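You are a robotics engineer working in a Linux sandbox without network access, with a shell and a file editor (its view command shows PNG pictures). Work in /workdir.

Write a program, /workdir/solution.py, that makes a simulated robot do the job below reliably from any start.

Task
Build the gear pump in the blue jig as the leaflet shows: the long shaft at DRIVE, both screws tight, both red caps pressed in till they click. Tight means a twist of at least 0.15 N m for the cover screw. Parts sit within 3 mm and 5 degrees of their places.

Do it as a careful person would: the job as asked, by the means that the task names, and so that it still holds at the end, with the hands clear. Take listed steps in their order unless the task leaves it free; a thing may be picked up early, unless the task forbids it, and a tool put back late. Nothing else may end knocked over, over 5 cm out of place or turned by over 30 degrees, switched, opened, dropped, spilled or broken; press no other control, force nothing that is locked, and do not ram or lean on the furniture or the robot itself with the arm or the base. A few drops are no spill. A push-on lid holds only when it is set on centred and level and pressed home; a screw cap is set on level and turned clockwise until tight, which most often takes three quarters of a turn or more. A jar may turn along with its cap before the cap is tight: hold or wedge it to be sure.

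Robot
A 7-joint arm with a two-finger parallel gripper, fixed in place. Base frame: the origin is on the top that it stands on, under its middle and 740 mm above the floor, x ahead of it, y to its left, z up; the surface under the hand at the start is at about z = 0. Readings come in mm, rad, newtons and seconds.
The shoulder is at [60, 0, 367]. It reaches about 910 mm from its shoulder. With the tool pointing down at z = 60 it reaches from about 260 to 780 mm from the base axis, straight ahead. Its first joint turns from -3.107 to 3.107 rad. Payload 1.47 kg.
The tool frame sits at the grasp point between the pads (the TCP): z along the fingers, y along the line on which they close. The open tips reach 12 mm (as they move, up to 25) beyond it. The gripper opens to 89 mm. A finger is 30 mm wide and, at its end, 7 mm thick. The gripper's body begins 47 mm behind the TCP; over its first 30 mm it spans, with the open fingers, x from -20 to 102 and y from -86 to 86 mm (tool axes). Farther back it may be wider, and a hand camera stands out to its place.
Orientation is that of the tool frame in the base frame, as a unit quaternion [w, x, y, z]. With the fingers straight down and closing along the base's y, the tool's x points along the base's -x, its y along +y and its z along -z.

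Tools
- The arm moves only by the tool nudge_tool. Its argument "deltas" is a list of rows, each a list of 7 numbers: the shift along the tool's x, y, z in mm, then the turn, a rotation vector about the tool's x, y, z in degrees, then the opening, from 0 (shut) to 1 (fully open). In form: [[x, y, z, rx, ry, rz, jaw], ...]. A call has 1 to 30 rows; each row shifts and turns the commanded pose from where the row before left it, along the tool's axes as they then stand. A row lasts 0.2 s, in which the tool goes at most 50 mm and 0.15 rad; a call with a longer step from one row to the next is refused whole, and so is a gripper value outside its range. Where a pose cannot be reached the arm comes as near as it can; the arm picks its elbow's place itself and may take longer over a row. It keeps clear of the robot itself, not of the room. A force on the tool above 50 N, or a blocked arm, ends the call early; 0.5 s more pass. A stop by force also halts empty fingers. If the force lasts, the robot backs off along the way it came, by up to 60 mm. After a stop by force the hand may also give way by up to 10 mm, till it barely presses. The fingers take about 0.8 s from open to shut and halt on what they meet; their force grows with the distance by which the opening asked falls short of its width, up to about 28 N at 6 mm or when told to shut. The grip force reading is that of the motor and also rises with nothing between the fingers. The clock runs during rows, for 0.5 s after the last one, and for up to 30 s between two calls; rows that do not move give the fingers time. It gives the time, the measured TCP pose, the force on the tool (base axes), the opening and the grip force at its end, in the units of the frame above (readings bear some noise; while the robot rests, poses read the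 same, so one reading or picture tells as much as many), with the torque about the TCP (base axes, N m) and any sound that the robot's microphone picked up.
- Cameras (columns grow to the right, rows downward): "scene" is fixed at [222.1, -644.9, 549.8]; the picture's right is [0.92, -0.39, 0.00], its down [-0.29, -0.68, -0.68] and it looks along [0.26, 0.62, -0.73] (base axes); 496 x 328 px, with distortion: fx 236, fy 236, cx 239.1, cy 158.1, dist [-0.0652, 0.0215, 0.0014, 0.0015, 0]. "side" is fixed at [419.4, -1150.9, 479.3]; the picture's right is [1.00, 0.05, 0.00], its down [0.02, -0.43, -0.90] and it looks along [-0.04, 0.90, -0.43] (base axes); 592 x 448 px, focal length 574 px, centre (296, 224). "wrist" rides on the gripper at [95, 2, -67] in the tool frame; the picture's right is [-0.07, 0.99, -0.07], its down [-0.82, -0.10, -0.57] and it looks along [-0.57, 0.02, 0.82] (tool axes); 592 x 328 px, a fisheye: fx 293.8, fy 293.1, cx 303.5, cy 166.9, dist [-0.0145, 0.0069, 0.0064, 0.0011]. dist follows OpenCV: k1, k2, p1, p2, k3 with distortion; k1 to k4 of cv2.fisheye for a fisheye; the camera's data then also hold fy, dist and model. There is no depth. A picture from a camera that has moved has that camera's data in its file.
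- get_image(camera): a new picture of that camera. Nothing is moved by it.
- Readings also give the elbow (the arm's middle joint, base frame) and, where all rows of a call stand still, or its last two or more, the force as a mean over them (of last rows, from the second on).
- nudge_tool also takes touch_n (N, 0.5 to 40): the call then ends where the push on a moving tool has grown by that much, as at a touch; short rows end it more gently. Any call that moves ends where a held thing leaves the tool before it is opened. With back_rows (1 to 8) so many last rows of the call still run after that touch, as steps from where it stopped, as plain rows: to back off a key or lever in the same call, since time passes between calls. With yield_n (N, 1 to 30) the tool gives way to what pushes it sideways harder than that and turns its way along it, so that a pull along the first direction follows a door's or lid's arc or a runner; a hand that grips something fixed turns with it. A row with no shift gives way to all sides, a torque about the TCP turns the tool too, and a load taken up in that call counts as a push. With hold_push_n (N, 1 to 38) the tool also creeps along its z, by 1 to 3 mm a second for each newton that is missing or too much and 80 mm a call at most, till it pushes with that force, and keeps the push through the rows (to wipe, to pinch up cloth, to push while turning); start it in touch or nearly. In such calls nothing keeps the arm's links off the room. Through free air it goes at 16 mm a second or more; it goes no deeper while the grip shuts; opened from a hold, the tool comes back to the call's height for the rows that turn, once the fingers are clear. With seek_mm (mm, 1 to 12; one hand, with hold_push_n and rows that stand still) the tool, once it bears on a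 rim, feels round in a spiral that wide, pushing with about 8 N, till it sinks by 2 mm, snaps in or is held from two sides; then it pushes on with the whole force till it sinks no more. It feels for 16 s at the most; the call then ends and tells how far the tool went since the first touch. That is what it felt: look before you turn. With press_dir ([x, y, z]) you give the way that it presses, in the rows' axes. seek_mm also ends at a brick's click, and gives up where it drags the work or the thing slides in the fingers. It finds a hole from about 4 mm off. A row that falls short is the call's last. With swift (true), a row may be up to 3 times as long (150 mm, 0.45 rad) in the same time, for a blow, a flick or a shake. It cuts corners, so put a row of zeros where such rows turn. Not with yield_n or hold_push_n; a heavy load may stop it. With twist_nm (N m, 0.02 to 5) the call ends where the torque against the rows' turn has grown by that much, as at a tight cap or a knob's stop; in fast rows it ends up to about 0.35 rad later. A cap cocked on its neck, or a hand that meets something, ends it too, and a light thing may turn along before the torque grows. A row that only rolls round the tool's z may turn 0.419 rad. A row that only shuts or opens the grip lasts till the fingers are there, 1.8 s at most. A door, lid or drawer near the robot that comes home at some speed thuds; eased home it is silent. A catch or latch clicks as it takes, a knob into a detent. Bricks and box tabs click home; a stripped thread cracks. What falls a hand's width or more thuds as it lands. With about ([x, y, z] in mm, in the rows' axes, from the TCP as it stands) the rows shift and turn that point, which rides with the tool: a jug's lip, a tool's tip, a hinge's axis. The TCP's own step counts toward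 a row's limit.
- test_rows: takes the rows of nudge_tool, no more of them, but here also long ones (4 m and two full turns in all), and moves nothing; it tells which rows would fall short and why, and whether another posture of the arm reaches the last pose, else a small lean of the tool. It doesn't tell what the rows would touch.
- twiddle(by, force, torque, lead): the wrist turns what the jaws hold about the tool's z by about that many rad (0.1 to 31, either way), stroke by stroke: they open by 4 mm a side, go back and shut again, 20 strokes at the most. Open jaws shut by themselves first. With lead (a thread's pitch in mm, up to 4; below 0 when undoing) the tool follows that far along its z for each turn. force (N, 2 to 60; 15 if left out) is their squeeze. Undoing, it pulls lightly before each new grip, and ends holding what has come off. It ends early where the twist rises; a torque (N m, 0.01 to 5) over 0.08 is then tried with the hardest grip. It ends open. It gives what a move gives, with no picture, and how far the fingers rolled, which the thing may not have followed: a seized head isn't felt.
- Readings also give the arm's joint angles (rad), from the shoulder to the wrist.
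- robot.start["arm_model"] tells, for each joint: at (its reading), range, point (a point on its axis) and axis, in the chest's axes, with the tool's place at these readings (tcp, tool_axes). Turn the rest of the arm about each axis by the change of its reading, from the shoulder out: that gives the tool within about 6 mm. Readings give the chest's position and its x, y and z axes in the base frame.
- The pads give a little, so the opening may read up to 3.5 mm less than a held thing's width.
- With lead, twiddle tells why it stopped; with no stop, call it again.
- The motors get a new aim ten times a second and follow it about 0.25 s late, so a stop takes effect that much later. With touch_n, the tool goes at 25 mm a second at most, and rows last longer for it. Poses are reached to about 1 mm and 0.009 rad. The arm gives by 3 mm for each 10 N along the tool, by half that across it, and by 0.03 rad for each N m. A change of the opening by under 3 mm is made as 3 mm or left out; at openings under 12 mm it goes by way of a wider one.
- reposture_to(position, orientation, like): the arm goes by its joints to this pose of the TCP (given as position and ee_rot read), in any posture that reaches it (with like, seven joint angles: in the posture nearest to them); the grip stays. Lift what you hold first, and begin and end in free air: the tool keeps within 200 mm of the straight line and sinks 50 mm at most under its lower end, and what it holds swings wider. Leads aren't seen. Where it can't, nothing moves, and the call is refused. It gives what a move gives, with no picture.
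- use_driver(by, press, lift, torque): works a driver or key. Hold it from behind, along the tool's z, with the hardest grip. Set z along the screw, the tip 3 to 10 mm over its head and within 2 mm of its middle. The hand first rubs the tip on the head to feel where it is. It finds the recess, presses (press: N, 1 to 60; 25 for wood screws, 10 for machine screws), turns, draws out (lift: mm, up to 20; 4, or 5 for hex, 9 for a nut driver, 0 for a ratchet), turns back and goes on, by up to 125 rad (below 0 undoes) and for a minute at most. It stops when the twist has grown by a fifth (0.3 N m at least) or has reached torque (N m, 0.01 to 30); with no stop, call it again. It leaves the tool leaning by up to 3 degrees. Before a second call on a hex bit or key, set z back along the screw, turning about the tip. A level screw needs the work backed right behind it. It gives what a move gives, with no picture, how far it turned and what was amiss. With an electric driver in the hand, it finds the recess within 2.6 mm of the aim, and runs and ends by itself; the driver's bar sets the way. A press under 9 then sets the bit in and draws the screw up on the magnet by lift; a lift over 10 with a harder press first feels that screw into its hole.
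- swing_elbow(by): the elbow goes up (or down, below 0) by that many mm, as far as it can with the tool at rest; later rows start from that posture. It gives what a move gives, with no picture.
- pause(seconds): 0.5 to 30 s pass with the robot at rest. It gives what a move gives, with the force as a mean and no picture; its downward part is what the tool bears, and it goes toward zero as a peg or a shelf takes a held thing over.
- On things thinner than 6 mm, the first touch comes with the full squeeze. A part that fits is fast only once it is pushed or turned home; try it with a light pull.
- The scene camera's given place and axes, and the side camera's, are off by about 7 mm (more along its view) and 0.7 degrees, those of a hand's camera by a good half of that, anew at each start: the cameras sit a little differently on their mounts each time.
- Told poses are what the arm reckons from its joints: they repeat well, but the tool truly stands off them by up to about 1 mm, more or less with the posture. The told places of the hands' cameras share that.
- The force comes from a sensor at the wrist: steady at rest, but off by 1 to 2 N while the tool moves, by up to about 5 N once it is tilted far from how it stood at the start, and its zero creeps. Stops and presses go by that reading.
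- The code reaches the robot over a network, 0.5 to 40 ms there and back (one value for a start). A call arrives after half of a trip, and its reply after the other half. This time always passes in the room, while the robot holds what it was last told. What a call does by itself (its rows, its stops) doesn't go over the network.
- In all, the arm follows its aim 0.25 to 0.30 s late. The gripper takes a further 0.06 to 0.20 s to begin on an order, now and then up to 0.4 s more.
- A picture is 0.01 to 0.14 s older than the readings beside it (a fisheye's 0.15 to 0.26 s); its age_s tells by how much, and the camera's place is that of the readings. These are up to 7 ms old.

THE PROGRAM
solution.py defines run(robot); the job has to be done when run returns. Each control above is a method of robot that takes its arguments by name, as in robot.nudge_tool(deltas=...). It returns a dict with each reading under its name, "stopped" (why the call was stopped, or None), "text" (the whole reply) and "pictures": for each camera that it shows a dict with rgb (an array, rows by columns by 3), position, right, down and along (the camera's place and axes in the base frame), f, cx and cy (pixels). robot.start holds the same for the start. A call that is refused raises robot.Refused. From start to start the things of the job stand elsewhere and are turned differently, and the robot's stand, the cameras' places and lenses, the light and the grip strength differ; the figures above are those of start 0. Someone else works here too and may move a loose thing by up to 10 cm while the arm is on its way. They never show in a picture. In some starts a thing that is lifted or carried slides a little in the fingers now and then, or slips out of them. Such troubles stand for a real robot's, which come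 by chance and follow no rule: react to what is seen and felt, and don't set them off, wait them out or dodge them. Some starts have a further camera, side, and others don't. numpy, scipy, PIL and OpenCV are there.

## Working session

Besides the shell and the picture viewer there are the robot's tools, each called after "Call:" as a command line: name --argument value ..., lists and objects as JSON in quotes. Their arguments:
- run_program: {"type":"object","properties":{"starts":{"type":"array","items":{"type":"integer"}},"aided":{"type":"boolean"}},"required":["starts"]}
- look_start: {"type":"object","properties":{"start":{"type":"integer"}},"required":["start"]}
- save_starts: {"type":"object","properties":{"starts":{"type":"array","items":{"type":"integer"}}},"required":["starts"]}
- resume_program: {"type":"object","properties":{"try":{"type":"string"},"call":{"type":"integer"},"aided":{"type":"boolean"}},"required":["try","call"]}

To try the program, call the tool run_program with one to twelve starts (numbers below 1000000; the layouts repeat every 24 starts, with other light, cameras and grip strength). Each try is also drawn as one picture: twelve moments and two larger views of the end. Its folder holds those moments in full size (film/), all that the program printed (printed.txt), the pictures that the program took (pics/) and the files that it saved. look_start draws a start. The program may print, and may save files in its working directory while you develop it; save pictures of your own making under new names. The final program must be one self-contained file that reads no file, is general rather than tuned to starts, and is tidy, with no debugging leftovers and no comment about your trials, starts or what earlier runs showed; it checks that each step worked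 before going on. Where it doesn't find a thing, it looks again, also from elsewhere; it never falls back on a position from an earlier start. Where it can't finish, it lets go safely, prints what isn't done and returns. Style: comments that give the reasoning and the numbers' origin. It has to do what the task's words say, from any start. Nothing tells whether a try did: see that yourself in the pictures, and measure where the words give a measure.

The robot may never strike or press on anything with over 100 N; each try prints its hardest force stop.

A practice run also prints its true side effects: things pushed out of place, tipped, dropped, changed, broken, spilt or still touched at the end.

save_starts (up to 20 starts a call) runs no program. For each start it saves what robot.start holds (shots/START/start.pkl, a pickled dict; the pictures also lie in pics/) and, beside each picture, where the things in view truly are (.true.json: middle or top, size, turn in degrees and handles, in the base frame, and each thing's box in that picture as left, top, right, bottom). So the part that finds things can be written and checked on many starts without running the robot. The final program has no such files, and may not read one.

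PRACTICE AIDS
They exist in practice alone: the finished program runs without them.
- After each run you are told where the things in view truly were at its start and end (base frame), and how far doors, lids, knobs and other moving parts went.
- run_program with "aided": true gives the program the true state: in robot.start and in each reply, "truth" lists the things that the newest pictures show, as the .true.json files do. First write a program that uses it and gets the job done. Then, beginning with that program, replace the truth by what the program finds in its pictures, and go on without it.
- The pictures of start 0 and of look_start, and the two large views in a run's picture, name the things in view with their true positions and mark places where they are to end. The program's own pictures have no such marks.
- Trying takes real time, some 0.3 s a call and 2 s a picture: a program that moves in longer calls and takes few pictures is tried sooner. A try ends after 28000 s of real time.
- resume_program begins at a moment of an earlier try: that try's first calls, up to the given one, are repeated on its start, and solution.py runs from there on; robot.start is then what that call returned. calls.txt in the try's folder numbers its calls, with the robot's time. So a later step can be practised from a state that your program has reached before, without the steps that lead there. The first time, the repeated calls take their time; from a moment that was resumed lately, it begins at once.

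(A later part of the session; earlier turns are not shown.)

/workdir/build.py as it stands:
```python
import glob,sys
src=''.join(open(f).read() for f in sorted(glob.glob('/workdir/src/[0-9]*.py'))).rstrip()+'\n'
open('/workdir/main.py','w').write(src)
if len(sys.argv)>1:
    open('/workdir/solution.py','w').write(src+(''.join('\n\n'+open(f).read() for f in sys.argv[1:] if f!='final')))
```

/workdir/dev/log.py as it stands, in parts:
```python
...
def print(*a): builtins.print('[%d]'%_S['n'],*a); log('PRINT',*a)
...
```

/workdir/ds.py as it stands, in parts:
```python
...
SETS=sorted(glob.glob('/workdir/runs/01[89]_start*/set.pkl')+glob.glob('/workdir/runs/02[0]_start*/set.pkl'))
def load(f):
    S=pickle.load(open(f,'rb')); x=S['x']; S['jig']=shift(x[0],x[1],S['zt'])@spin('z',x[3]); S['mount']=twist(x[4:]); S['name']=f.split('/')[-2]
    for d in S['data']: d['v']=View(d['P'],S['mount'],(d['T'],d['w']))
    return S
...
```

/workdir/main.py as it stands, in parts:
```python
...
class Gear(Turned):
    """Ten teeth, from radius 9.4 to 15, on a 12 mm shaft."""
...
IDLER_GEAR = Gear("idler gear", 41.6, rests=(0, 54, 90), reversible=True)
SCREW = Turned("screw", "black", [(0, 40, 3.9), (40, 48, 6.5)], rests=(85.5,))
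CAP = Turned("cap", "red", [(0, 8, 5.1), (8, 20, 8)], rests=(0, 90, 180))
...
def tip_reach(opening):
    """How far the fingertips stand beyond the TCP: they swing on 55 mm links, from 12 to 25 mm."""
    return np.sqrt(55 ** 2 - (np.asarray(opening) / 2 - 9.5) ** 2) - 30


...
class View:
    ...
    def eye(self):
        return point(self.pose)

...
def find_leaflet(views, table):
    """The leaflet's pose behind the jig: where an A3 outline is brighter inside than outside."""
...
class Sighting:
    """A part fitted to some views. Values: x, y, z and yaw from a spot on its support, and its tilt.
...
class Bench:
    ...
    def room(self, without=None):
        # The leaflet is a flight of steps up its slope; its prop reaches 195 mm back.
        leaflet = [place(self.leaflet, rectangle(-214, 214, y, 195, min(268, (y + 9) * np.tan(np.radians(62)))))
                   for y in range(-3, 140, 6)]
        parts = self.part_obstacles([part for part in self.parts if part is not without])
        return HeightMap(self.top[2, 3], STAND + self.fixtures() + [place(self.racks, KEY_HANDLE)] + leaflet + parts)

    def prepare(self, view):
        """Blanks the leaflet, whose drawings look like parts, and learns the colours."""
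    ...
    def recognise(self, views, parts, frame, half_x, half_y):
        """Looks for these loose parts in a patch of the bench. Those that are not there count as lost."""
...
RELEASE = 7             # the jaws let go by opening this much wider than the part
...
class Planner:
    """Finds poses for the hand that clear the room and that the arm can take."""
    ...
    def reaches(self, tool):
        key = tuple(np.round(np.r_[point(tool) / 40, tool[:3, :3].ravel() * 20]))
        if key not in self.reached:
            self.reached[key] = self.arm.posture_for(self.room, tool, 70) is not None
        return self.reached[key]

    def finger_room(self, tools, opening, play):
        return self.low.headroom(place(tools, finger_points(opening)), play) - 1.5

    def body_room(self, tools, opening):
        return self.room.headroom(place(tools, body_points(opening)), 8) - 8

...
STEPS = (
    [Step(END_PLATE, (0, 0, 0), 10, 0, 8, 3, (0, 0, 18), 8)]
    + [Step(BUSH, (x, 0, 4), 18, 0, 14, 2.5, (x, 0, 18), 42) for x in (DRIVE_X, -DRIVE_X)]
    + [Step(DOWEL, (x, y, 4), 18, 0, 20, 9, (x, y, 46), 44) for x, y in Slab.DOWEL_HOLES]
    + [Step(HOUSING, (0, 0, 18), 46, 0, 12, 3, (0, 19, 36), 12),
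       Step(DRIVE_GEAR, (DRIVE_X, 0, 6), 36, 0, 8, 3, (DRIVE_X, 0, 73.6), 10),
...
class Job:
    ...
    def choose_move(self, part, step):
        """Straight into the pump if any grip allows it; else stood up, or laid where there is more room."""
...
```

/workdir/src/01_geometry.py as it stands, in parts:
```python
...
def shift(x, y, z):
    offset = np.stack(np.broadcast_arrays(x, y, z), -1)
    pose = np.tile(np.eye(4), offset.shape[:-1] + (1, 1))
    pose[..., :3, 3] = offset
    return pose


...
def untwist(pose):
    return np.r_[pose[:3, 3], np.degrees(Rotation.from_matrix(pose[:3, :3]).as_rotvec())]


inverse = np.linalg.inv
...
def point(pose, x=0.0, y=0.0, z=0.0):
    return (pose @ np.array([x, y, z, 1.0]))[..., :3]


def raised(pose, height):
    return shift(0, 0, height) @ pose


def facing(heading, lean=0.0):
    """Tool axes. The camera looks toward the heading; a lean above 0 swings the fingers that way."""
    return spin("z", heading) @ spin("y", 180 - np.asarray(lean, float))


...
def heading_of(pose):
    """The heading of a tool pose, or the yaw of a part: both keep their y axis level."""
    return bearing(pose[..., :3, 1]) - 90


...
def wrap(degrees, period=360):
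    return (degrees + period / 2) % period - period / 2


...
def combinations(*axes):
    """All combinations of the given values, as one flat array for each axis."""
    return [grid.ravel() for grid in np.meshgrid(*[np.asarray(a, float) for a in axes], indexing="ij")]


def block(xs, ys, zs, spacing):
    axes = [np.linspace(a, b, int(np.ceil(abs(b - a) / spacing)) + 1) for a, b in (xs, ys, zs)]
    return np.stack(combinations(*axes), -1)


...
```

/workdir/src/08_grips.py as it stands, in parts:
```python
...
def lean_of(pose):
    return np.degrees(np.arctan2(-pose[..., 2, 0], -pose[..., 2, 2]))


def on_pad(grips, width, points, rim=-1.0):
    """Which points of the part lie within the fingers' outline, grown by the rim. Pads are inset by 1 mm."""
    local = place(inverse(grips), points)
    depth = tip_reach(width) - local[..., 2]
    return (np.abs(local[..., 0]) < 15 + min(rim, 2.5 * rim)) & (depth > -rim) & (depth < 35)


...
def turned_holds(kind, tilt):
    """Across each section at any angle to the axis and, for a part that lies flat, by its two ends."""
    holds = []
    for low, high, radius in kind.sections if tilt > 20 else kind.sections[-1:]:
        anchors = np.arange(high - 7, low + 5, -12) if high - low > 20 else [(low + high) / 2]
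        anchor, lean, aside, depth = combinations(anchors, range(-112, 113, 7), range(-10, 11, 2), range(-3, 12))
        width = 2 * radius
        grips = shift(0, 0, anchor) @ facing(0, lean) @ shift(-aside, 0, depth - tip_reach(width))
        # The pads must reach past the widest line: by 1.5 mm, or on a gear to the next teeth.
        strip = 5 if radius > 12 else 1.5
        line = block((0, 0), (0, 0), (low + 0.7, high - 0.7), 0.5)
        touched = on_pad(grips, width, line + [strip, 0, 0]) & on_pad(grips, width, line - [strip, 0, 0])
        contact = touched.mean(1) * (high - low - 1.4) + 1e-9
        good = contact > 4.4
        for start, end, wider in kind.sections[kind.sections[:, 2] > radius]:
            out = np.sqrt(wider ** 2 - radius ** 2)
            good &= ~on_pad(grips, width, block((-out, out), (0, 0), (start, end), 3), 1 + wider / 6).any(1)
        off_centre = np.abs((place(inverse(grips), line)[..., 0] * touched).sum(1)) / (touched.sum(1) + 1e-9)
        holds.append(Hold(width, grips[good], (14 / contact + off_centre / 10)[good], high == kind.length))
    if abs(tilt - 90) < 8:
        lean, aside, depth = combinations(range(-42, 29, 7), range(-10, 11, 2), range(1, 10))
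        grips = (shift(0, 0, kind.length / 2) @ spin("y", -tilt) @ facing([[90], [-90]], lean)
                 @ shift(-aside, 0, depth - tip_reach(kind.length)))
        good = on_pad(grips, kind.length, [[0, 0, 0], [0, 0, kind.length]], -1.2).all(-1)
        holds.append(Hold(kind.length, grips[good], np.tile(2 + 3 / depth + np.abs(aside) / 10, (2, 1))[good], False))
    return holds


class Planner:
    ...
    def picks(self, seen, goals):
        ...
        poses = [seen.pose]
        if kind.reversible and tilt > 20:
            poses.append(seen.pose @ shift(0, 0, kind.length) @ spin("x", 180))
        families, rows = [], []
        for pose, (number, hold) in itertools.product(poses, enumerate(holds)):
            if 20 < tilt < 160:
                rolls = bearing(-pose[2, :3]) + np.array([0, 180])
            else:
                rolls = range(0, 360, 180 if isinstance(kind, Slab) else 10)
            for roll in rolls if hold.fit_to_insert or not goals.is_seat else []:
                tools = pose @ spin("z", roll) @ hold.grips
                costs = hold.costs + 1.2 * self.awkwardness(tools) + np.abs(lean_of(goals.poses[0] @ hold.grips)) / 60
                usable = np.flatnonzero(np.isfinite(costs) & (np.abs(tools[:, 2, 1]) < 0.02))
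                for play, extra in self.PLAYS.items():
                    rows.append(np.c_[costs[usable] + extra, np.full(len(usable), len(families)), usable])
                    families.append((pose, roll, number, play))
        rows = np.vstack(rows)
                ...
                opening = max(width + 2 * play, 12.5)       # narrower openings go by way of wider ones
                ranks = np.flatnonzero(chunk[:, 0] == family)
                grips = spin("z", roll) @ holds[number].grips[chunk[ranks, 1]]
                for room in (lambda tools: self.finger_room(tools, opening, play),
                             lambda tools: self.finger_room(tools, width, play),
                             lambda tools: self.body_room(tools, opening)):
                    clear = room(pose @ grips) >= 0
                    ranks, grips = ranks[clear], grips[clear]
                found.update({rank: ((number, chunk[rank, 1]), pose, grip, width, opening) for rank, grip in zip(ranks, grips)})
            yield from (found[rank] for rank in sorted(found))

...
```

View /workdir/v/a.png

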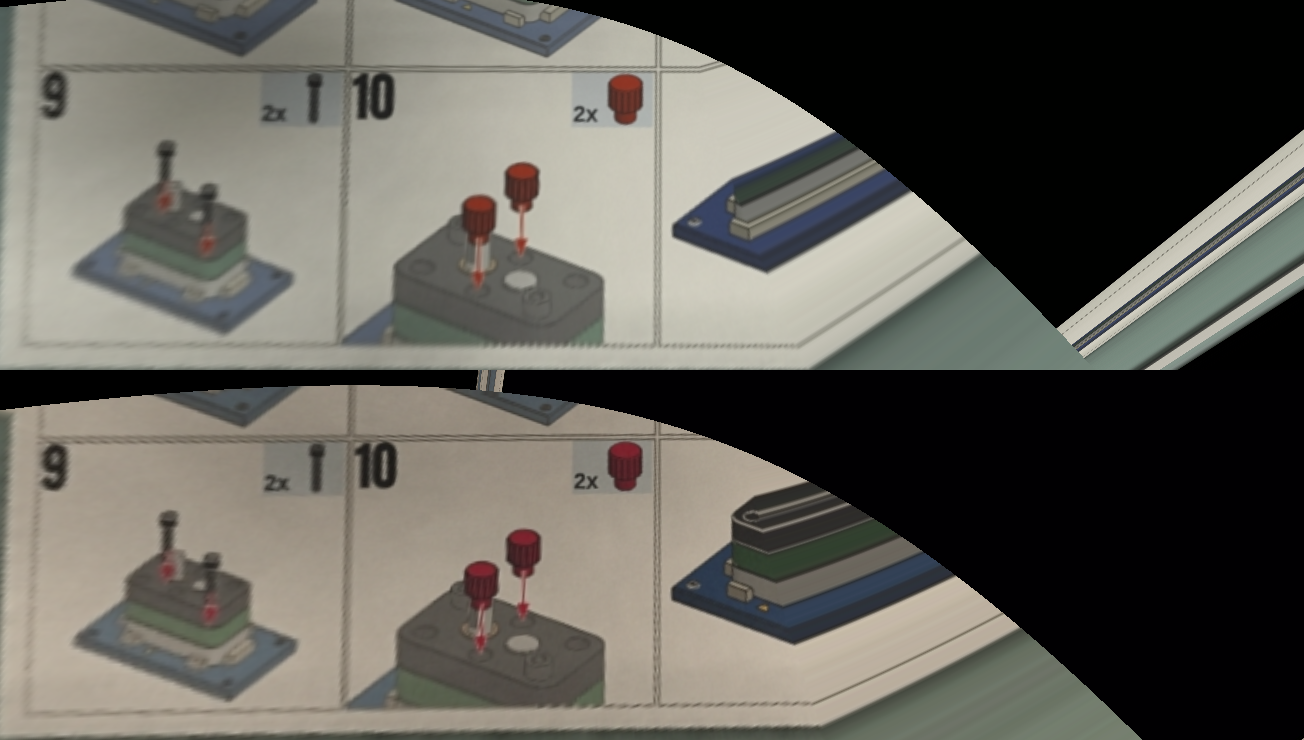

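```bash
cd /workdir && cat > t6.py <<'E'
from ds import *
import time,sys,os
class R: pass
def mk(k):
    f=SETS[k]; S=load(f); table=raised(S['jig'],-10)
    r=R(); r.start=dict(S['start'],pictures={'wrist':S['data'][0]['P']}); job=Job(r)
    c='/workdir/v/bench%d.pkl'%k
    if os.path.exists(c):
        L,ps=pickle.load(open(c,'rb')); B=job.eye.bench=Bench(S['jig'],L)
        for p,d in zip(B.parts,ps):
            if d: p.seen=Sighting.__new__(Sighting); p.seen.__dict__.update(d); p.seen.kind=p.kind
    else:
        B=job.eye.bench=Bench(S['jig'],find_leaflet([d['v'] for d in S['data'][:6]],table)[0])
        V=[B.prepare(d['v']) for d in S['data'] if d['tag']=='survey' or 'screw' in d['tag']]
        B.recognise(V,B.parts,table@shift(70,0,0),420,300)
        pickle.dump((B.leaflet,[p.seen and {a:b for a,b in p.seen.__dict__.items() if a!='kind'} for p in B.parts]),open(c,'wb'))
    return S,job,B
if __name__=='__main__':
    S,job,B=mk(10); jy=heading_of(B.jig)
    for step in STEPS:
        part=[p for p in B.parts if p.kind is step.kind and p.seat is None][0]
        part.seen=None
        if step.kind in(IDLER_GEAR,CAP,SCREW):
            P=Planner(job.arm,B.room()); w=2*step.kind.sections[-1,2]
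            print(step.kind.name,step.seat)
            for h in range(-180,180,10):
                row=[]
                for x in (-10,-8,-4,0,4,8,10):
                    t=B.pump@shift(*step.seat)@shift(0,0,step.kind.length-8+step.proud)@facing(h)@shift(-x,0,-tip_reach(w))
                    row.append('%5.1f/%5.1f'%(P.finger_room(t,w,1.6),P.finger_room(t,w+RELEASE,1.6)))
                if h<0: print(h,*row)
        part.seat=shift(*step.seat)
E
python3 t6.py
```

```text
idler gear (12.5, 0, 6)
-180  -7.9/ -8.0  -7.9/ -8.0  -7.9/ -8.0  -7.9/ -8.0   2.1/  2.0 -35.5/  2.0 -35.5/  2.0
-170  -7.9/ -8.0  -7.9/ -8.0  -7.9/ -8.0   2.1/  2.0 -35.5/  2.0 -35.5/-35.6 -35.5/-35.6
-160  -7.9/ -8.0  -7.9/ -8.0  -7.9/ -8.0   2.1/  2.0 -35.5/-35.6 -35.5/-35.6 -35.5/-35.6
-150  -7.9/ -8.0  -7.9/ -8.0   2.1/  2.0 -35.5/-35.6 -35.5/-35.6 -35.5/-35.6 -35.5/-35.6
-140  -7.9/  2.0  -7.9/  2.0   2.1/  2.0 -35.5/-35.6 -35.5/-35.6 -35.5/-35.6 -35.5/-35.6
-130  -7.9/ -8.0  -7.9/ -8.0 -35.5/-35.6 -35.5/-35.6 -35.5/-35.6 -35.5/-35.6 -35.5/-35.6
-120  -7.9/ -8.0 -21.5/-35.6 -21.5/-35.6 -21.5/-35.6 -21.5/-35.6 -21.5/-35.6 -21.5/-35.6
-110 -21.5/-21.6 -21.5/-35.6 -21.5/-35.6 -21.5/-35.6 -21.5/-35.6 -21.5/-35.6 -21.5/-35.6
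-100 -21.5/-21.6 -21.5/-21.6 -21.5/-21.6 -21.5/-21.6 -21.5/-21.6 -21.5/-21.6 -21.5/-21.6
-90 -21.5/-21.6 -21.5/-21.6 -21.5/-21.6 -21.5/-21.6 -21.5/-21.6 -21.5/-21.6 -21.5/-21.6
-80 -21.5/-21.6 -21.5/-21.6 -21.5/-21.6 -21.5/-21.6 -21.5/-21.6 -21.5/-21.6 -21.5/-21.6
-70 -21.5/-35.6 -21.5/-35.6 -21.5/-35.6 -21.5/-35.6 -21.5/-35.6 -21.5/-35.6 -21.5/-21.6
-60 -21.5/-35.6 -21.5/-35.6 -21.5/-35.6 -21.5/-35.6 -21.5/-35.6 -21.5/-35.6   2.1/  2.0
-50 -35.5/-35.6 -35.5/-35.6 -35.5/-35.6 -35.5/-35.6 -35.5/-35.6   2.1/  2.0   2.1/  2.0
-40 -35.5/-35.6 -35.5/-35.6 -35.5/-35.6 -35.5/-35.6   2.1/  2.0   2.1/  2.0   2.1/  2.0
-30 -35.5/-35.6 -35.5/-35.6 -35.5/-35.6 -35.5/-35.6   2.1/  2.0   2.1/  2.0   2.1/  2.0
-20 -35.5/-35.6 -35.5/-35.6 -35.5/-35.6   2.1/ -8.0   2.1/ -8.0   2.1/ -8.0   2.1/ -8.0
-10 -35.5/-35.6 -35.5/-35.6 -35.5/-35.6  -7.9/ -8.0  -7.9/ -8.0  -7.9/ -8.0   2.1/ -8.0
screw (33, -16, 12)
-180   3.5/  3.4   3.5/  3.4   3.5/  1.8   1.9/  1.8   1.9/  1.8   1.9/  1.8   1.9/  1.8
-170   3.5/  3.4   3.5/  3.4   1.9/  1.8   1.9/  1.8   1.9/  1.8   1.9/  1.8   1.9/  1.8
-160   3.5/  3.4   3.5/  1.8   1.9/  1.8   1.9/  1.8   1.9/  1.8   1.9/  1.8   1.9/  1.8
-150   3.5/  1.8   3.5/  1.8   3.5/  1.8   3.5/  1.8   3.5/  1.8   3.5/  1.8   3.5/  1.8
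-140   3.5/  1.8   3.5/  1.8   3.5/  1.8   3.5/  1.8   3.5/  1.8   3.5/  1.8   3.5/  1.8
-130   3.5/  1.8   3.5/  1.8   3.5/  1.8   3.5/  1.8   3.5/  1.8   3.5/  1.8   3.5/  1.8
-120   3.5/  1.8   3.5/  1.8   3.5/  1.8   3.5/  1.8   3.5/  1.8   3.5/  1.8   3.5/  1.8
-110   3.5/  1.8   3.5/  1.8   3.5/  1.8   3.5/  1.8   3.5/  1.8   3.5/  1.8   3.5/  1.8
-100   1.9/  1.8   1.9/  1.8   1.9/  1.8   1.9/  1.8   3.5/  1.8   3.5/  1.8   3.5/  1.8
-90   1.9/  1.8   1.9/  1.8   1.9/  1.8   1.9/  1.8   1.9/  1.8   3.5/  1.8   3.5/  3.4
-80   1.9/  1.8   1.9/  1.8   1.9/  1.8   1.9/  1.8   1.9/  1.8   3.5/  3.4   3.5/  3.4
-70   1.9/  1.8   1.9/  1.8   1.9/  1.8   1.9/  1.8   3.5/  3.4   3.5/  3.4   3.5/  3.4
-60   1.9/  1.8   1.9/  1.8   1.9/  1.8   1.9/  1.8   3.5/  3.4   3.5/  3.4   3.5/  3.4
-50   1.9/  1.8   1.9/  1.8   1.9/  1.8   3.5/  3.4   3.5/  3.4   3.5/  3.4   3.5/  3.4
-40   1.9/  1.8   1.9/  1.8   1.9/  3.4   3.5/  3.4   3.5/  3.4   3.5/  3.4   3.5/  3.4
-30   1.9/  1.8   1.9/  1.8   1.9/  1.8   3.5/  3.4   3.5/  3.4   3.5/  3.4   3.5/  3.4
-20   1.9/  1.8   1.9/  1.8   1.9/  1.8   1.9/  1.8   3.5/  3.4   3.5/  3.4   3.5/  3.4
-10   1.9/  1.8   1.9/  1.8   1.9/  1.8   1.9/  1.8   3.5/  3.4   3.5/  3.4   3.5/  3.4
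screw (-33, 16, 12)
-180 -18.1/-18.2 -18.1/-18.2 -18.1/-18.2 -18.1/-18.2   1.9/  1.8   3.5/  3.4   3.5/  3.4
-170 -18.1/-18.2 -18.1/-18.2 -18.1/-18.2 -18.1/-18.2  -4.1/-18.2   3.5/  3.4   3.5/  3.4
-160  -4.1/-18.2  -4.1/-18.2  -4.1/-18.2  -4.1/-18.2  -4.1/-18.2  -4.1/ -4.2   3.5/  1.8
-150  -4.1/-18.2  -4.1/ -4.2  -4.1/ -4.2  -4.1/ -4.2  -4.1/ -4.2  -4.1/ -4.2  -4.1/ -4.2
-140  -4.1/ -4.2  -4.1/ -4.2  -4.1/ -4.2  -4.1/ -4.2  -4.1/ -4.2  -4.1/ -4.2  -4.1/ -4.2
-130  -4.1/ -4.2  -4.1/ -4.2  -4.1/ -4.2  -4.1/ -4.2  -4.1/ -4.2  -4.1/ -4.2  -4.1/ -4.2
-120  -4.1/ -4.2  -4.1/ -4.2  -4.1/ -4.2  -4.1/ -4.2  -4.1/ -4.2  -4.1/ -4.2  -4.1/ -4.2
-110  -4.1/ -4.2  -4.1/ -4.2  -4.1/ -4.2  -4.1/-18.2  -4.1/ -4.2  -4.1/ -4.2  -4.1/ -4.2
-100   3.5/ -4.2  -4.1/ -4.2  -4.1/-18.2  -4.1/-18.2  -4.1/-18.2  -4.1/-18.2  -4.1/-18.2
-90   3.5/  3.4   3.5/  1.8  -4.1/-18.2  -4.1/-18.2  -4.1/-18.2 -18.1/-18.2 -18.1/-18.2
-80   3.5/  3.4   3.5/  3.4   1.9/  1.8 -18.1/-18.2 -18.1/-18.2 -18.1/-18.2 -18.1/-18.2
-70   3.5/  3.4   3.5/  3.4   3.5/  3.4 -18.1/-18.2 -18.1/-18.2 -18.1/-18.2 -18.1/-18.2
-60   3.5/  3.4   3.5/  3.4   3.5/  3.4   1.9/  1.8 -18.1/-18.2 -18.1/-18.2 -18.1/-18.2
-50   3.5/  3.4   3.5/  3.4   3.5/  3.4   3.5/  3.4 -18.1/  1.8 -18.1/-18.2 -18.1/-18.2
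-40   3.5/  3.4   3.5/  3.4   3.5/  3.4   3.5/  3.4   1.9/  3.4 -18.1/  1.8 -18.1/  1.8
-30   3.5/  3.4   3.5/  3.4   3.5/  3.4   3.5/  3.4   1.9/  1.8 -18.1/-18.2 -18.1/-18.2
-20   3.5/  3.4   3.5/  3.4   3.5/  3.4   1.9/  1.8 -18.1/-18.2 -18.1/-18.2 -18.1/-18.2
-10   3.5/  3.4   3.5/  3.4   3.5/  3.4   1.9/  1.8 -18.1/-18.2 -18.1/-18.2 -18.1/-18.2
cap (0, 17.4, 44)
-180   2.2/ -3.8 -17.8/-17.8 -17.8/-17.8 -17.8/-17.8 -17.8/-17.8 -17.8/-17.8 -17.8/-17.8
-170   2.2/  2.2   2.2/  2.2 -17.8/-17.8 -17.8/-17.8 -17.8/-17.8 -17.8/-17.8 -17.8/-17.8
-160   2.2/  2.2   2.2/  2.2 -17.8/-17.8 -17.8/-17.8 -17.8/-17.8 -17.8/-17.8 -17.8/-17.8
-150   2.2/  2.2   2.2/  2.2   2.2/  2.2 -17.8/-17.8 -17.8/-17.8 -17.8/-17.8 -17.8/-17.8
-140   2.2/  2.2   2.2/  2.2   2.2/  2.2 -17.8/  2.2 -17.8/-17.8 -17.8/-17.8 -17.8/-17.8
-130   2.2/  2.2   2.2/  2.2   2.2/  2.2   2.2/  2.2 -17.8/ -4.2 -17.8/ -4.2 -17.8/ -4.2
-120   2.2/  2.2   2.2/  2.2   2.2/  2.2   2.2/  2.2 -17.8/  2.2 -17.8/  2.2 -17.8/  2.2
-110   2.2/  2.2   2.2/  2.2   2.2/  2.2 -17.8/  2.2 -17.8/-17.8 -17.8/-17.8 -17.8/-17.8
-100   3.8/  3.8   2.2/  2.2   2.2/  2.2 -17.8/-17.8 -17.8/-17.8 -17.8/-17.8 -17.8/-17.8
-90   3.8/  3.8   2.2/  2.2 -17.8/-17.8 -17.8/-17.8 -17.8/-17.8 -17.8/-17.8 -17.8/-17.8
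-80   2.2/  2.2   2.2/  2.2 -17.8/-17.8 -17.8/-17.8 -17.8/-17.8 -17.8/-17.8 -17.8/-17.8
-70  -3.8/-17.8 -17.8/-17.8 -17.8/-17.8 -17.8/-17.8 -17.8/-17.8 -17.8/-17.8 -17.8/-17.8
-60 -17.8/-17.8 -17.8/-17.8 -17.8/-17.8 -17.8/-17.8 -17.8/-17.8 -17.8/-17.8 -17.8/-17.8
-50 -17.8/-17.8 -17.8/-17.8 -17.8/-17.8 -17.8/-17.8 -17.8/-17.8 -17.8/-17.8 -17.8/-17.8
-40 -17.8/-17.8 -17.8/-17.8 -17.8/-17.8 -17.8/-17.8 -17.8/-17.8 -17.8/-17.8 -17.8/-17.8
-30 -17.8/-17.8 -17.8/-17.8 -17.8/-17.8 -17.8/-17.8 -17.8/-17.8 -17.8/-17.8 -17.8/-17.8
-20 -17.8/-17.8 -17.8/-17.8 -17.8/-17.8 -17.8/-17.8 -17.8/-17.8 -17.8/-17.8 -17.8/-17.8
-10 -17.8/-17.8 -17.8/-17.8 -17.8/-17.8 -17.8/-17.8 -17.8/-17.8 -17.8/-17.8 -17.8/-17.8
cap (0, -17.4, 44)
-180   2.2/ -3.8 -17.8/-17.8 -17.8/-17.8 -17.8/-17.8 -17.8/-17.8 -17.8/-17.8 -17.8/-17.8
-170 -17.8/-17.8 -17.8/-17.8 -17.8/-17.8 -17.8/-17.8 -17.8/-17.8 -17.8/-17.8 -17.8/-17.8
-160 -17.8/-17.8 -17.8/-17.8 -17.8/-17.8 -17.8/-17.8 -17.8/-17.8 -17.8/-17.8 -17.8/-17.8
-150 -17.8/-17.8 -17.8/-17.8 -17.8/-17.8 -17.8/-17.8 -17.8/-17.8 -17.8/-17.8 -17.8/-17.8
-140 -17.8/-17.8 -17.8/-17.8 -17.8/-17.8 -17.8/-17.8 -17.8/-17.8 -17.8/-17.8 -17.8/-17.8
-130 -17.8/-17.8 -17.8/-17.8 -17.8/-17.8 -17.8/-17.8 -17.8/-17.8 -17.8/-17.8 -17.8/-17.8
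-120 -17.8/-17.8 -17.8/-17.8 -17.8/-17.8 -17.8/-17.8 -17.8/-17.8 -17.8/-17.8 -17.8/-17.8
-110 -17.8/-17.8 -17.8/-17.8 -17.8/-17.8 -17.8/-17.8 -17.8/-17.8 -17.8/-17.8 -17.8/-17.8
-100 -17.8/-17.8 -17.8/-17.8 -17.8/-17.8 -17.8/-17.8 -17.8/-17.8  -3.8/  2.2   2.2/  2.2
-90 -17.8/-17.8 -17.8/-17.8 -17.8/-17.8 -17.8/-17.8 -17.8/-17.8   3.8/  3.8   3.8/  3.8
-80 -17.8/-17.8 -17.8/-17.8 -17.8/-17.8 -17.8/-17.8   2.2/  2.2   2.2/  2.2   3.8/  3.8
-70 -17.8/-17.8 -17.8/-17.8 -17.8/-17.8 -17.8/  2.2   2.2/  2.2   2.2/  2.2   2.2/  2.2
-60 -17.8/ -8.2 -17.8/ -8.2 -17.8/  2.2   2.2/  2.2   2.2/  2.2   2.2/  2.2   2.2/  2.2
-50 -17.8/ -8.2 -17.8/ -8.2 -17.8/ -8.2   2.2/  2.2   2.2/ -4.2   2.2/ -4.2   2.2/ -4.2
-40 -17.8/-17.8 -17.8/-17.8 -17.8/-17.8 -17.8/  2.2   2.2/ -4.2  -4.2/ -4.2  -4.2/ -4.2
-30 -17.8/-17.8 -17.8/-17.8 -17.8/-17.8 -17.8/-17.8   2.2/  2.2  -4.2/ -4.2  -4.2/ -4.2
-20 -17.8/-17.8 -17.8/-17.8 -17.8/-17.8 -17.8/-17.8 -17.8/-17.8  -4.2/ -4.2  -4.2/ -4.2
-10 -17.8/-17.8 -17.8/-17.8 -17.8/-17.8 -17.8/-17.8 -17.8/-17.8   2.2/  2.2  -4.2/  2.2
```

```bash
cd /workdir && cat > t7.py <<'E'
from t6 import *
for k in range(12):
    S,job,B=mk(k); jy=heading_of(B.jig)
    print(S['name'],'shoulder in J',point(inverse(B.jig),*job.arm.chain.shoulder),'leaflet',untwist(inverse(B.jig)@B.leaflet)[[0,1,5]],[(p.kind.name[:5],round(p.seen.tilt)) for p in B.parts if p.seen and p.seen.tilt>1])
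    for step in STEPS:
        part=[p for p in B.parts if p.kind is step.kind and p.seat is None][0]
        part.seen=None
        if step.kind in(CAP,) and step.seat[1]>0:
            P=Planner(job.arm,B.room()); w=2*step.kind.sections[-1,2]
            for l in (-84,-70):
              row=[]
              for h in range(-180,180,10):
                t=B.pump@shift(*step.seat)@shift(0,0,step.kind.length-6+step.proud+2)@facing(h,l)@shift(8,0,3-tip_reach(w))
                row.append('f' if min(P.finger_room(t,w,1.6),P.finger_room(t,w+RELEASE,1.6))<0 else 'b' if P.body_room(t,w)<0 else 'r' if not P.reaches(t) else '[%d]'%h)
              print('   ',l,''.join(row))
        part.seat=shift(*step.seat)
E
time python3 t7.py
```

```text
018_start13 shoulder in J [-359.62  -23.02  362.67] leaflet [106.  220.   -6.5] [('drive', 101), ('idler', 56), ('screw', 86), ('cap', 90), ('screw', 86), ('cap', 90)]
    -84 fffffffffffffffffffffffffbbbbfffffff
    -70 fffffffffffffffffffffffffbbbffffffff
018_start4 shoulder in J [-443.94    4.9   363.87] leaflet [ 50.26 214.99  -3.5 ] [('drive', 101), ('screw', 86), ('cap', 90), ('screw', 86), ('cap', 90)]
    -84 fffffffffffffffffffffffffbbbbfffffff
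    -70 fffffffffffffffffffffffffbbbffffffff
019_start1 shoulder in J [-409.49    0.44  364.37] leaflet [115.74 194.78   2.5 ] [('idler', 95), ('screw', 86), ('cap', 90), ('screw', 85), ('cap', 90)]
    -84 fffffffffffffffffffffffffbbbbfffffff
    -70 fffffffffffffffffffffffffbbbffffffff
019_start18 shoulder in J [-389.43  -40.93  362.77] leaflet [ 85.75 232.83   6.5 ] [('idler', 89), ('screw', 86), ('cap', 90), ('screw', 86)]
    -84 fffffffffffffffffffffffffbbbbfffffff
    -70 fffffffffffffffffffffffffbbbffffffff
019_start2 shoulder in J [-411.49   67.1   364.87] leaflet [ 32.  219.   -1.5] [('drive', 91), ('cap', 90), ('cap', 90)]
    -84 ffffffffffffffffffffffffffbbbfffffff
    -70 fffffffffffffffffffffffffbbbffffffff
019_start27 shoulder in J [489.08 219.22 365.57] leaflet [-29.85 222.79  -2.5 ] [('screw', 86), ('cap', 90), ('screw', 86), ('cap', 90)]
    -84 ffffffffffffffffffffffffffbbbfffffff
    -70 fffffffffffffffffffffffffbbbffffffff
019_start6 shoulder in J [-418.04   13.86  364.47] leaflet [-64.05 200.89   1.  ] [('idler', 91), ('screw', 86), ('cap', 90), ('cap', 90)]
    -84 ffffffffffffffffffffffffffbbbfffffff
    -70 fffffffffffffffffffffffffbbbffffffff
019_start9 shoulder in J [-471.15  -13.37  358.97] leaflet [-64.3  222.77   7.5 ] [('idler', 54), ('screw', 86), ('cap', 90), ('screw', 86)]
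    -84 fffffffffffffffffffffffffbbbbfffffff
    -70 fffffffffffffffffffffffffbbbffffffff
020_start16 shoulder in J [-413.92   33.61  362.57] leaflet [ 96.15 227.21   4.5 ] [('drive', 108), ('screw', 85), ('cap', 90), ('screw', 85), ('cap', 90)]
    -84 ffffffffffffffffffffffffffbbbfffffff
    -70 fffffffffffffffffffffffffbbbffffffff
020_start26 shoulder in J [-412.86   65.55  365.07] leaflet [ 30. 217.  -2.] [('drive', 118), ('cap', 90), ('cap', 90)]
    -84 ffffffffffffffffffffffffffbbbfffffff
    -70 fffffffffffffffffffffffffbbbffffffff
020_start37 shoulder in J [-359.4   -20.22  362.97] leaflet [106.42 223.98  -6.  ] [('drive', 102), ('idler', 56), ('screw', 85), ('cap', 90), ('screw', 85), ('cap', 90)]
    -84 fffffffffffffffffffffffffbbbbfffffff
    -70 fffffffffffffffffffffffffbbbffffffff
020_start51 shoulder in J [489.22 220.9  365.87] leaflet [-27.85 222.68  -2.5 ] [('screw', 86), ('cap', 90), ('screw', 85), ('cap', 90)]
    -84 fffffffffffffffffffffffffbbbbfffffff
    -70 fffffffffffffffffffffffffbbbffffffff
real	3m23.852s
user	3m14.118s
sys	0m5.836s
```

```bash
cd /workdir && python3 - <<'E'
import re
p='src/08_grips.py'; s=open(p).read()
old=s[s.index("        anchor, lean, aside, depth = combinations(anchors"):s.index("        for start, end, wider in")]
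new='''        anchor, lean, aside, depth = combinations(anchors, range(-112, 113, 7), range(-12, 13, 2), range(-3, 12))
        width = 2 * radius
        grips = shift(0, 0, anchor) @ facing(0, lean) @ shift(-aside, 0, depth - tip_reach(width))
        # The pads must reach past the widest line: by 1.5 mm, or on a gear to the next teeth. More is better.
        line = block((0, 0), (0, 0), (low + 0.7, high - 0.7), 0.5)
        covered = np.array([on_pad(grips, width, line + [past, 0, 0]) & on_pad(grips, width, line - [past, 0, 0])
                            for past in (5 if radius > 12 else 1.5) + np.arange(4)])
        touched, contact = covered[0], covered.mean((0, 2)) * (high - low - 1.4) + 1e-9
        good = touched.mean(1) * (high - low - 1.4) > 4.4
'''
s=s.replace(old,new)
s=s.replace("found.update({rank: ((number, chunk[rank, 1]), pose, grip, width, opening) for rank, grip in zip(ranks, grips)})",
"""# Only on the idler, whose teeth must mesh, does it matter from which side it is taken.
                side = roll % Gear.period if kind is IDLER_GEAR else 0
                found.update({rank: ((number, chunk[rank, 1], side), pose, grip, width, opening)
                              for rank, grip in zip(ranks, grips)})""")
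s=s.replace("rolls = range(0, 360, 180 if isinstance(kind, Slab) else 10)","rolls = range(0, 360, 180 if isinstance(kind, Slab) else 9)")
open(p,'w').write(s)
E
cat > t4.py <<'E'
from t6 import *
for k in sys.argv[1:]:
    S,job,B=mk(int(k)); jy=heading_of(B.jig); print(S['name'])
    for step in STEPS:
        ps=[p for p in B.parts if p.kind is step.kind and p.seen]
        if not ps: print(step.kind.name,'lost'); continue
        part=ps[0]
        for k in range(3):
            t=time.time()
            try: m=job.choose_move(part,step)
            except Setback as e: print('  ',step.kind.name,e,time.time()-t,point(inverse(B.jig)@part.seen.pose)); break
            a,b=m.pose@m.grip,m.goal@m.grip
            if time.time()-t>3 or abs(lean_of(a))+abs(lean_of(b))>1 or m.opening-m.width<9 or len(sys.argv)==2:
              print('   %s %.0fs seat=%s pick h%.0f l%.0f place h%.0f l%.0f w%.1f open%.1f short%.1f'%(part.kind.name,time.time()-t,m.is_seat,wrap(heading_of(a)-jy),lean_of(a),wrap(heading_of(b)-jy),lean_of(b),m.width,m.opening,m.short),point(inverse(m.grip),z=part.kind.length),point(inverse(B.jig)@m.goal) if not m.is_seat else '')
            if m.is_seat: break
            part.seen.pose=m.goal
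        part.seen=None; part.seat=shift(*step.seat)
E
python3 build.py && python3 t4.py 10
```

```text
020_start37
   end plate 0s seat=True pick h156 l0 place h180 l0 w54.0 open64.0 short-0.0 [-0.    0.    8.14] 
   bush 1s seat=True pick h165 l0 place h180 l0 w18.0 open28.0 short8.5 [-0.  0. 18.] 
   bush 1s seat=True pick h-94 l-0 place h179 l0 w18.0 open28.0 short8.5 [-0.  0. 18.] 
   dowel 1s seat=True pick h178 l-0 place h-179 l0 w10.0 open20.0 short-0.0 [-0.    0.    3.82] 
   dowel 1s seat=True pick h180 l-0 place h-179 l0 w10.0 open20.0 short-0.0 [-0.    0.    3.82] 
   housing 0s seat=True pick h143 l7 place h180 l7 w54.0 open64.0 short-0.0 [-1.48  0.   10.06] 
   drive gear 2s seat=False pick h91 l3 place h31 l3 w30.0 open40.0 short-0.0 [-51.21   0.    26.84] [-38.33 112.87  10.35]
   drive gear 1s seat=True pick h-149 l18 place h-58 l-84 w12.0 open22.0 short-0.0 [14.9 -0.  18.9] 
   idler gear 1s seat=False pick h-71 l-0 place h177 l-56 w30.0 open40.0 short-0.0 [17.24 -0.    2.09] [-10. 130. -10.]
   idler gear 1s seat=True pick h-174 l0 place h-27 l0 w12.0 open22.0 short-0.0 [10.   -0.   16.89] 
   cover 0s seat=True pick h-179 l14 place h0 l14 w54.0 open64.0 short-0.0 [-2.03  0.   14.02] 
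   screw 1s seat=False pick h-60 l20 place h-30 l20 w13.0 open23.0 short-0.0 [ 4.14  0.   22.95] [ -20.66 -117.94   -6.11]
   screw 0s seat=True pick h150 l1 place h-80 l-84 w13.0 open23.0 short8.1 [ 3.98 -0.   18.5 ] 
   screw 1s seat=True pick h164 l1 place h150 l-84 w13.0 open16.2 short1.8 [-2.02 -0.   21.5 ] 
   cap 1s seat=False pick h66 l1 place h-9 l1 w16.0 open26.0 short-0.0 [-6.    0.   19.08] [  -9.89 -128.49   -2.  ]
   cap 1s seat=False pick h-9 l1 place h36 l1 w16.0 open26.0 short-0.0 [-6.    0.   19.08] [-18.06 124.08  -2.  ]
   cap 1s seat=False pick h36 l1 place h-9 l1 w16.0 open26.0 short-0.0 [-6.    0.   19.08] [  -9.89 -128.49   -2.  ]
   cap 1s seat=False pick h-117 l1 place h-27 l1 w16.0 open26.0 short-0.0 [-6.    0.   19.08] [  -8.88 -125.4    -2.  ]
   cap 1s seat=True pick h153 l6 place h-90 l-84 w16.0 open26.0 short1.6 [-2.03  0.   20.35] 
```

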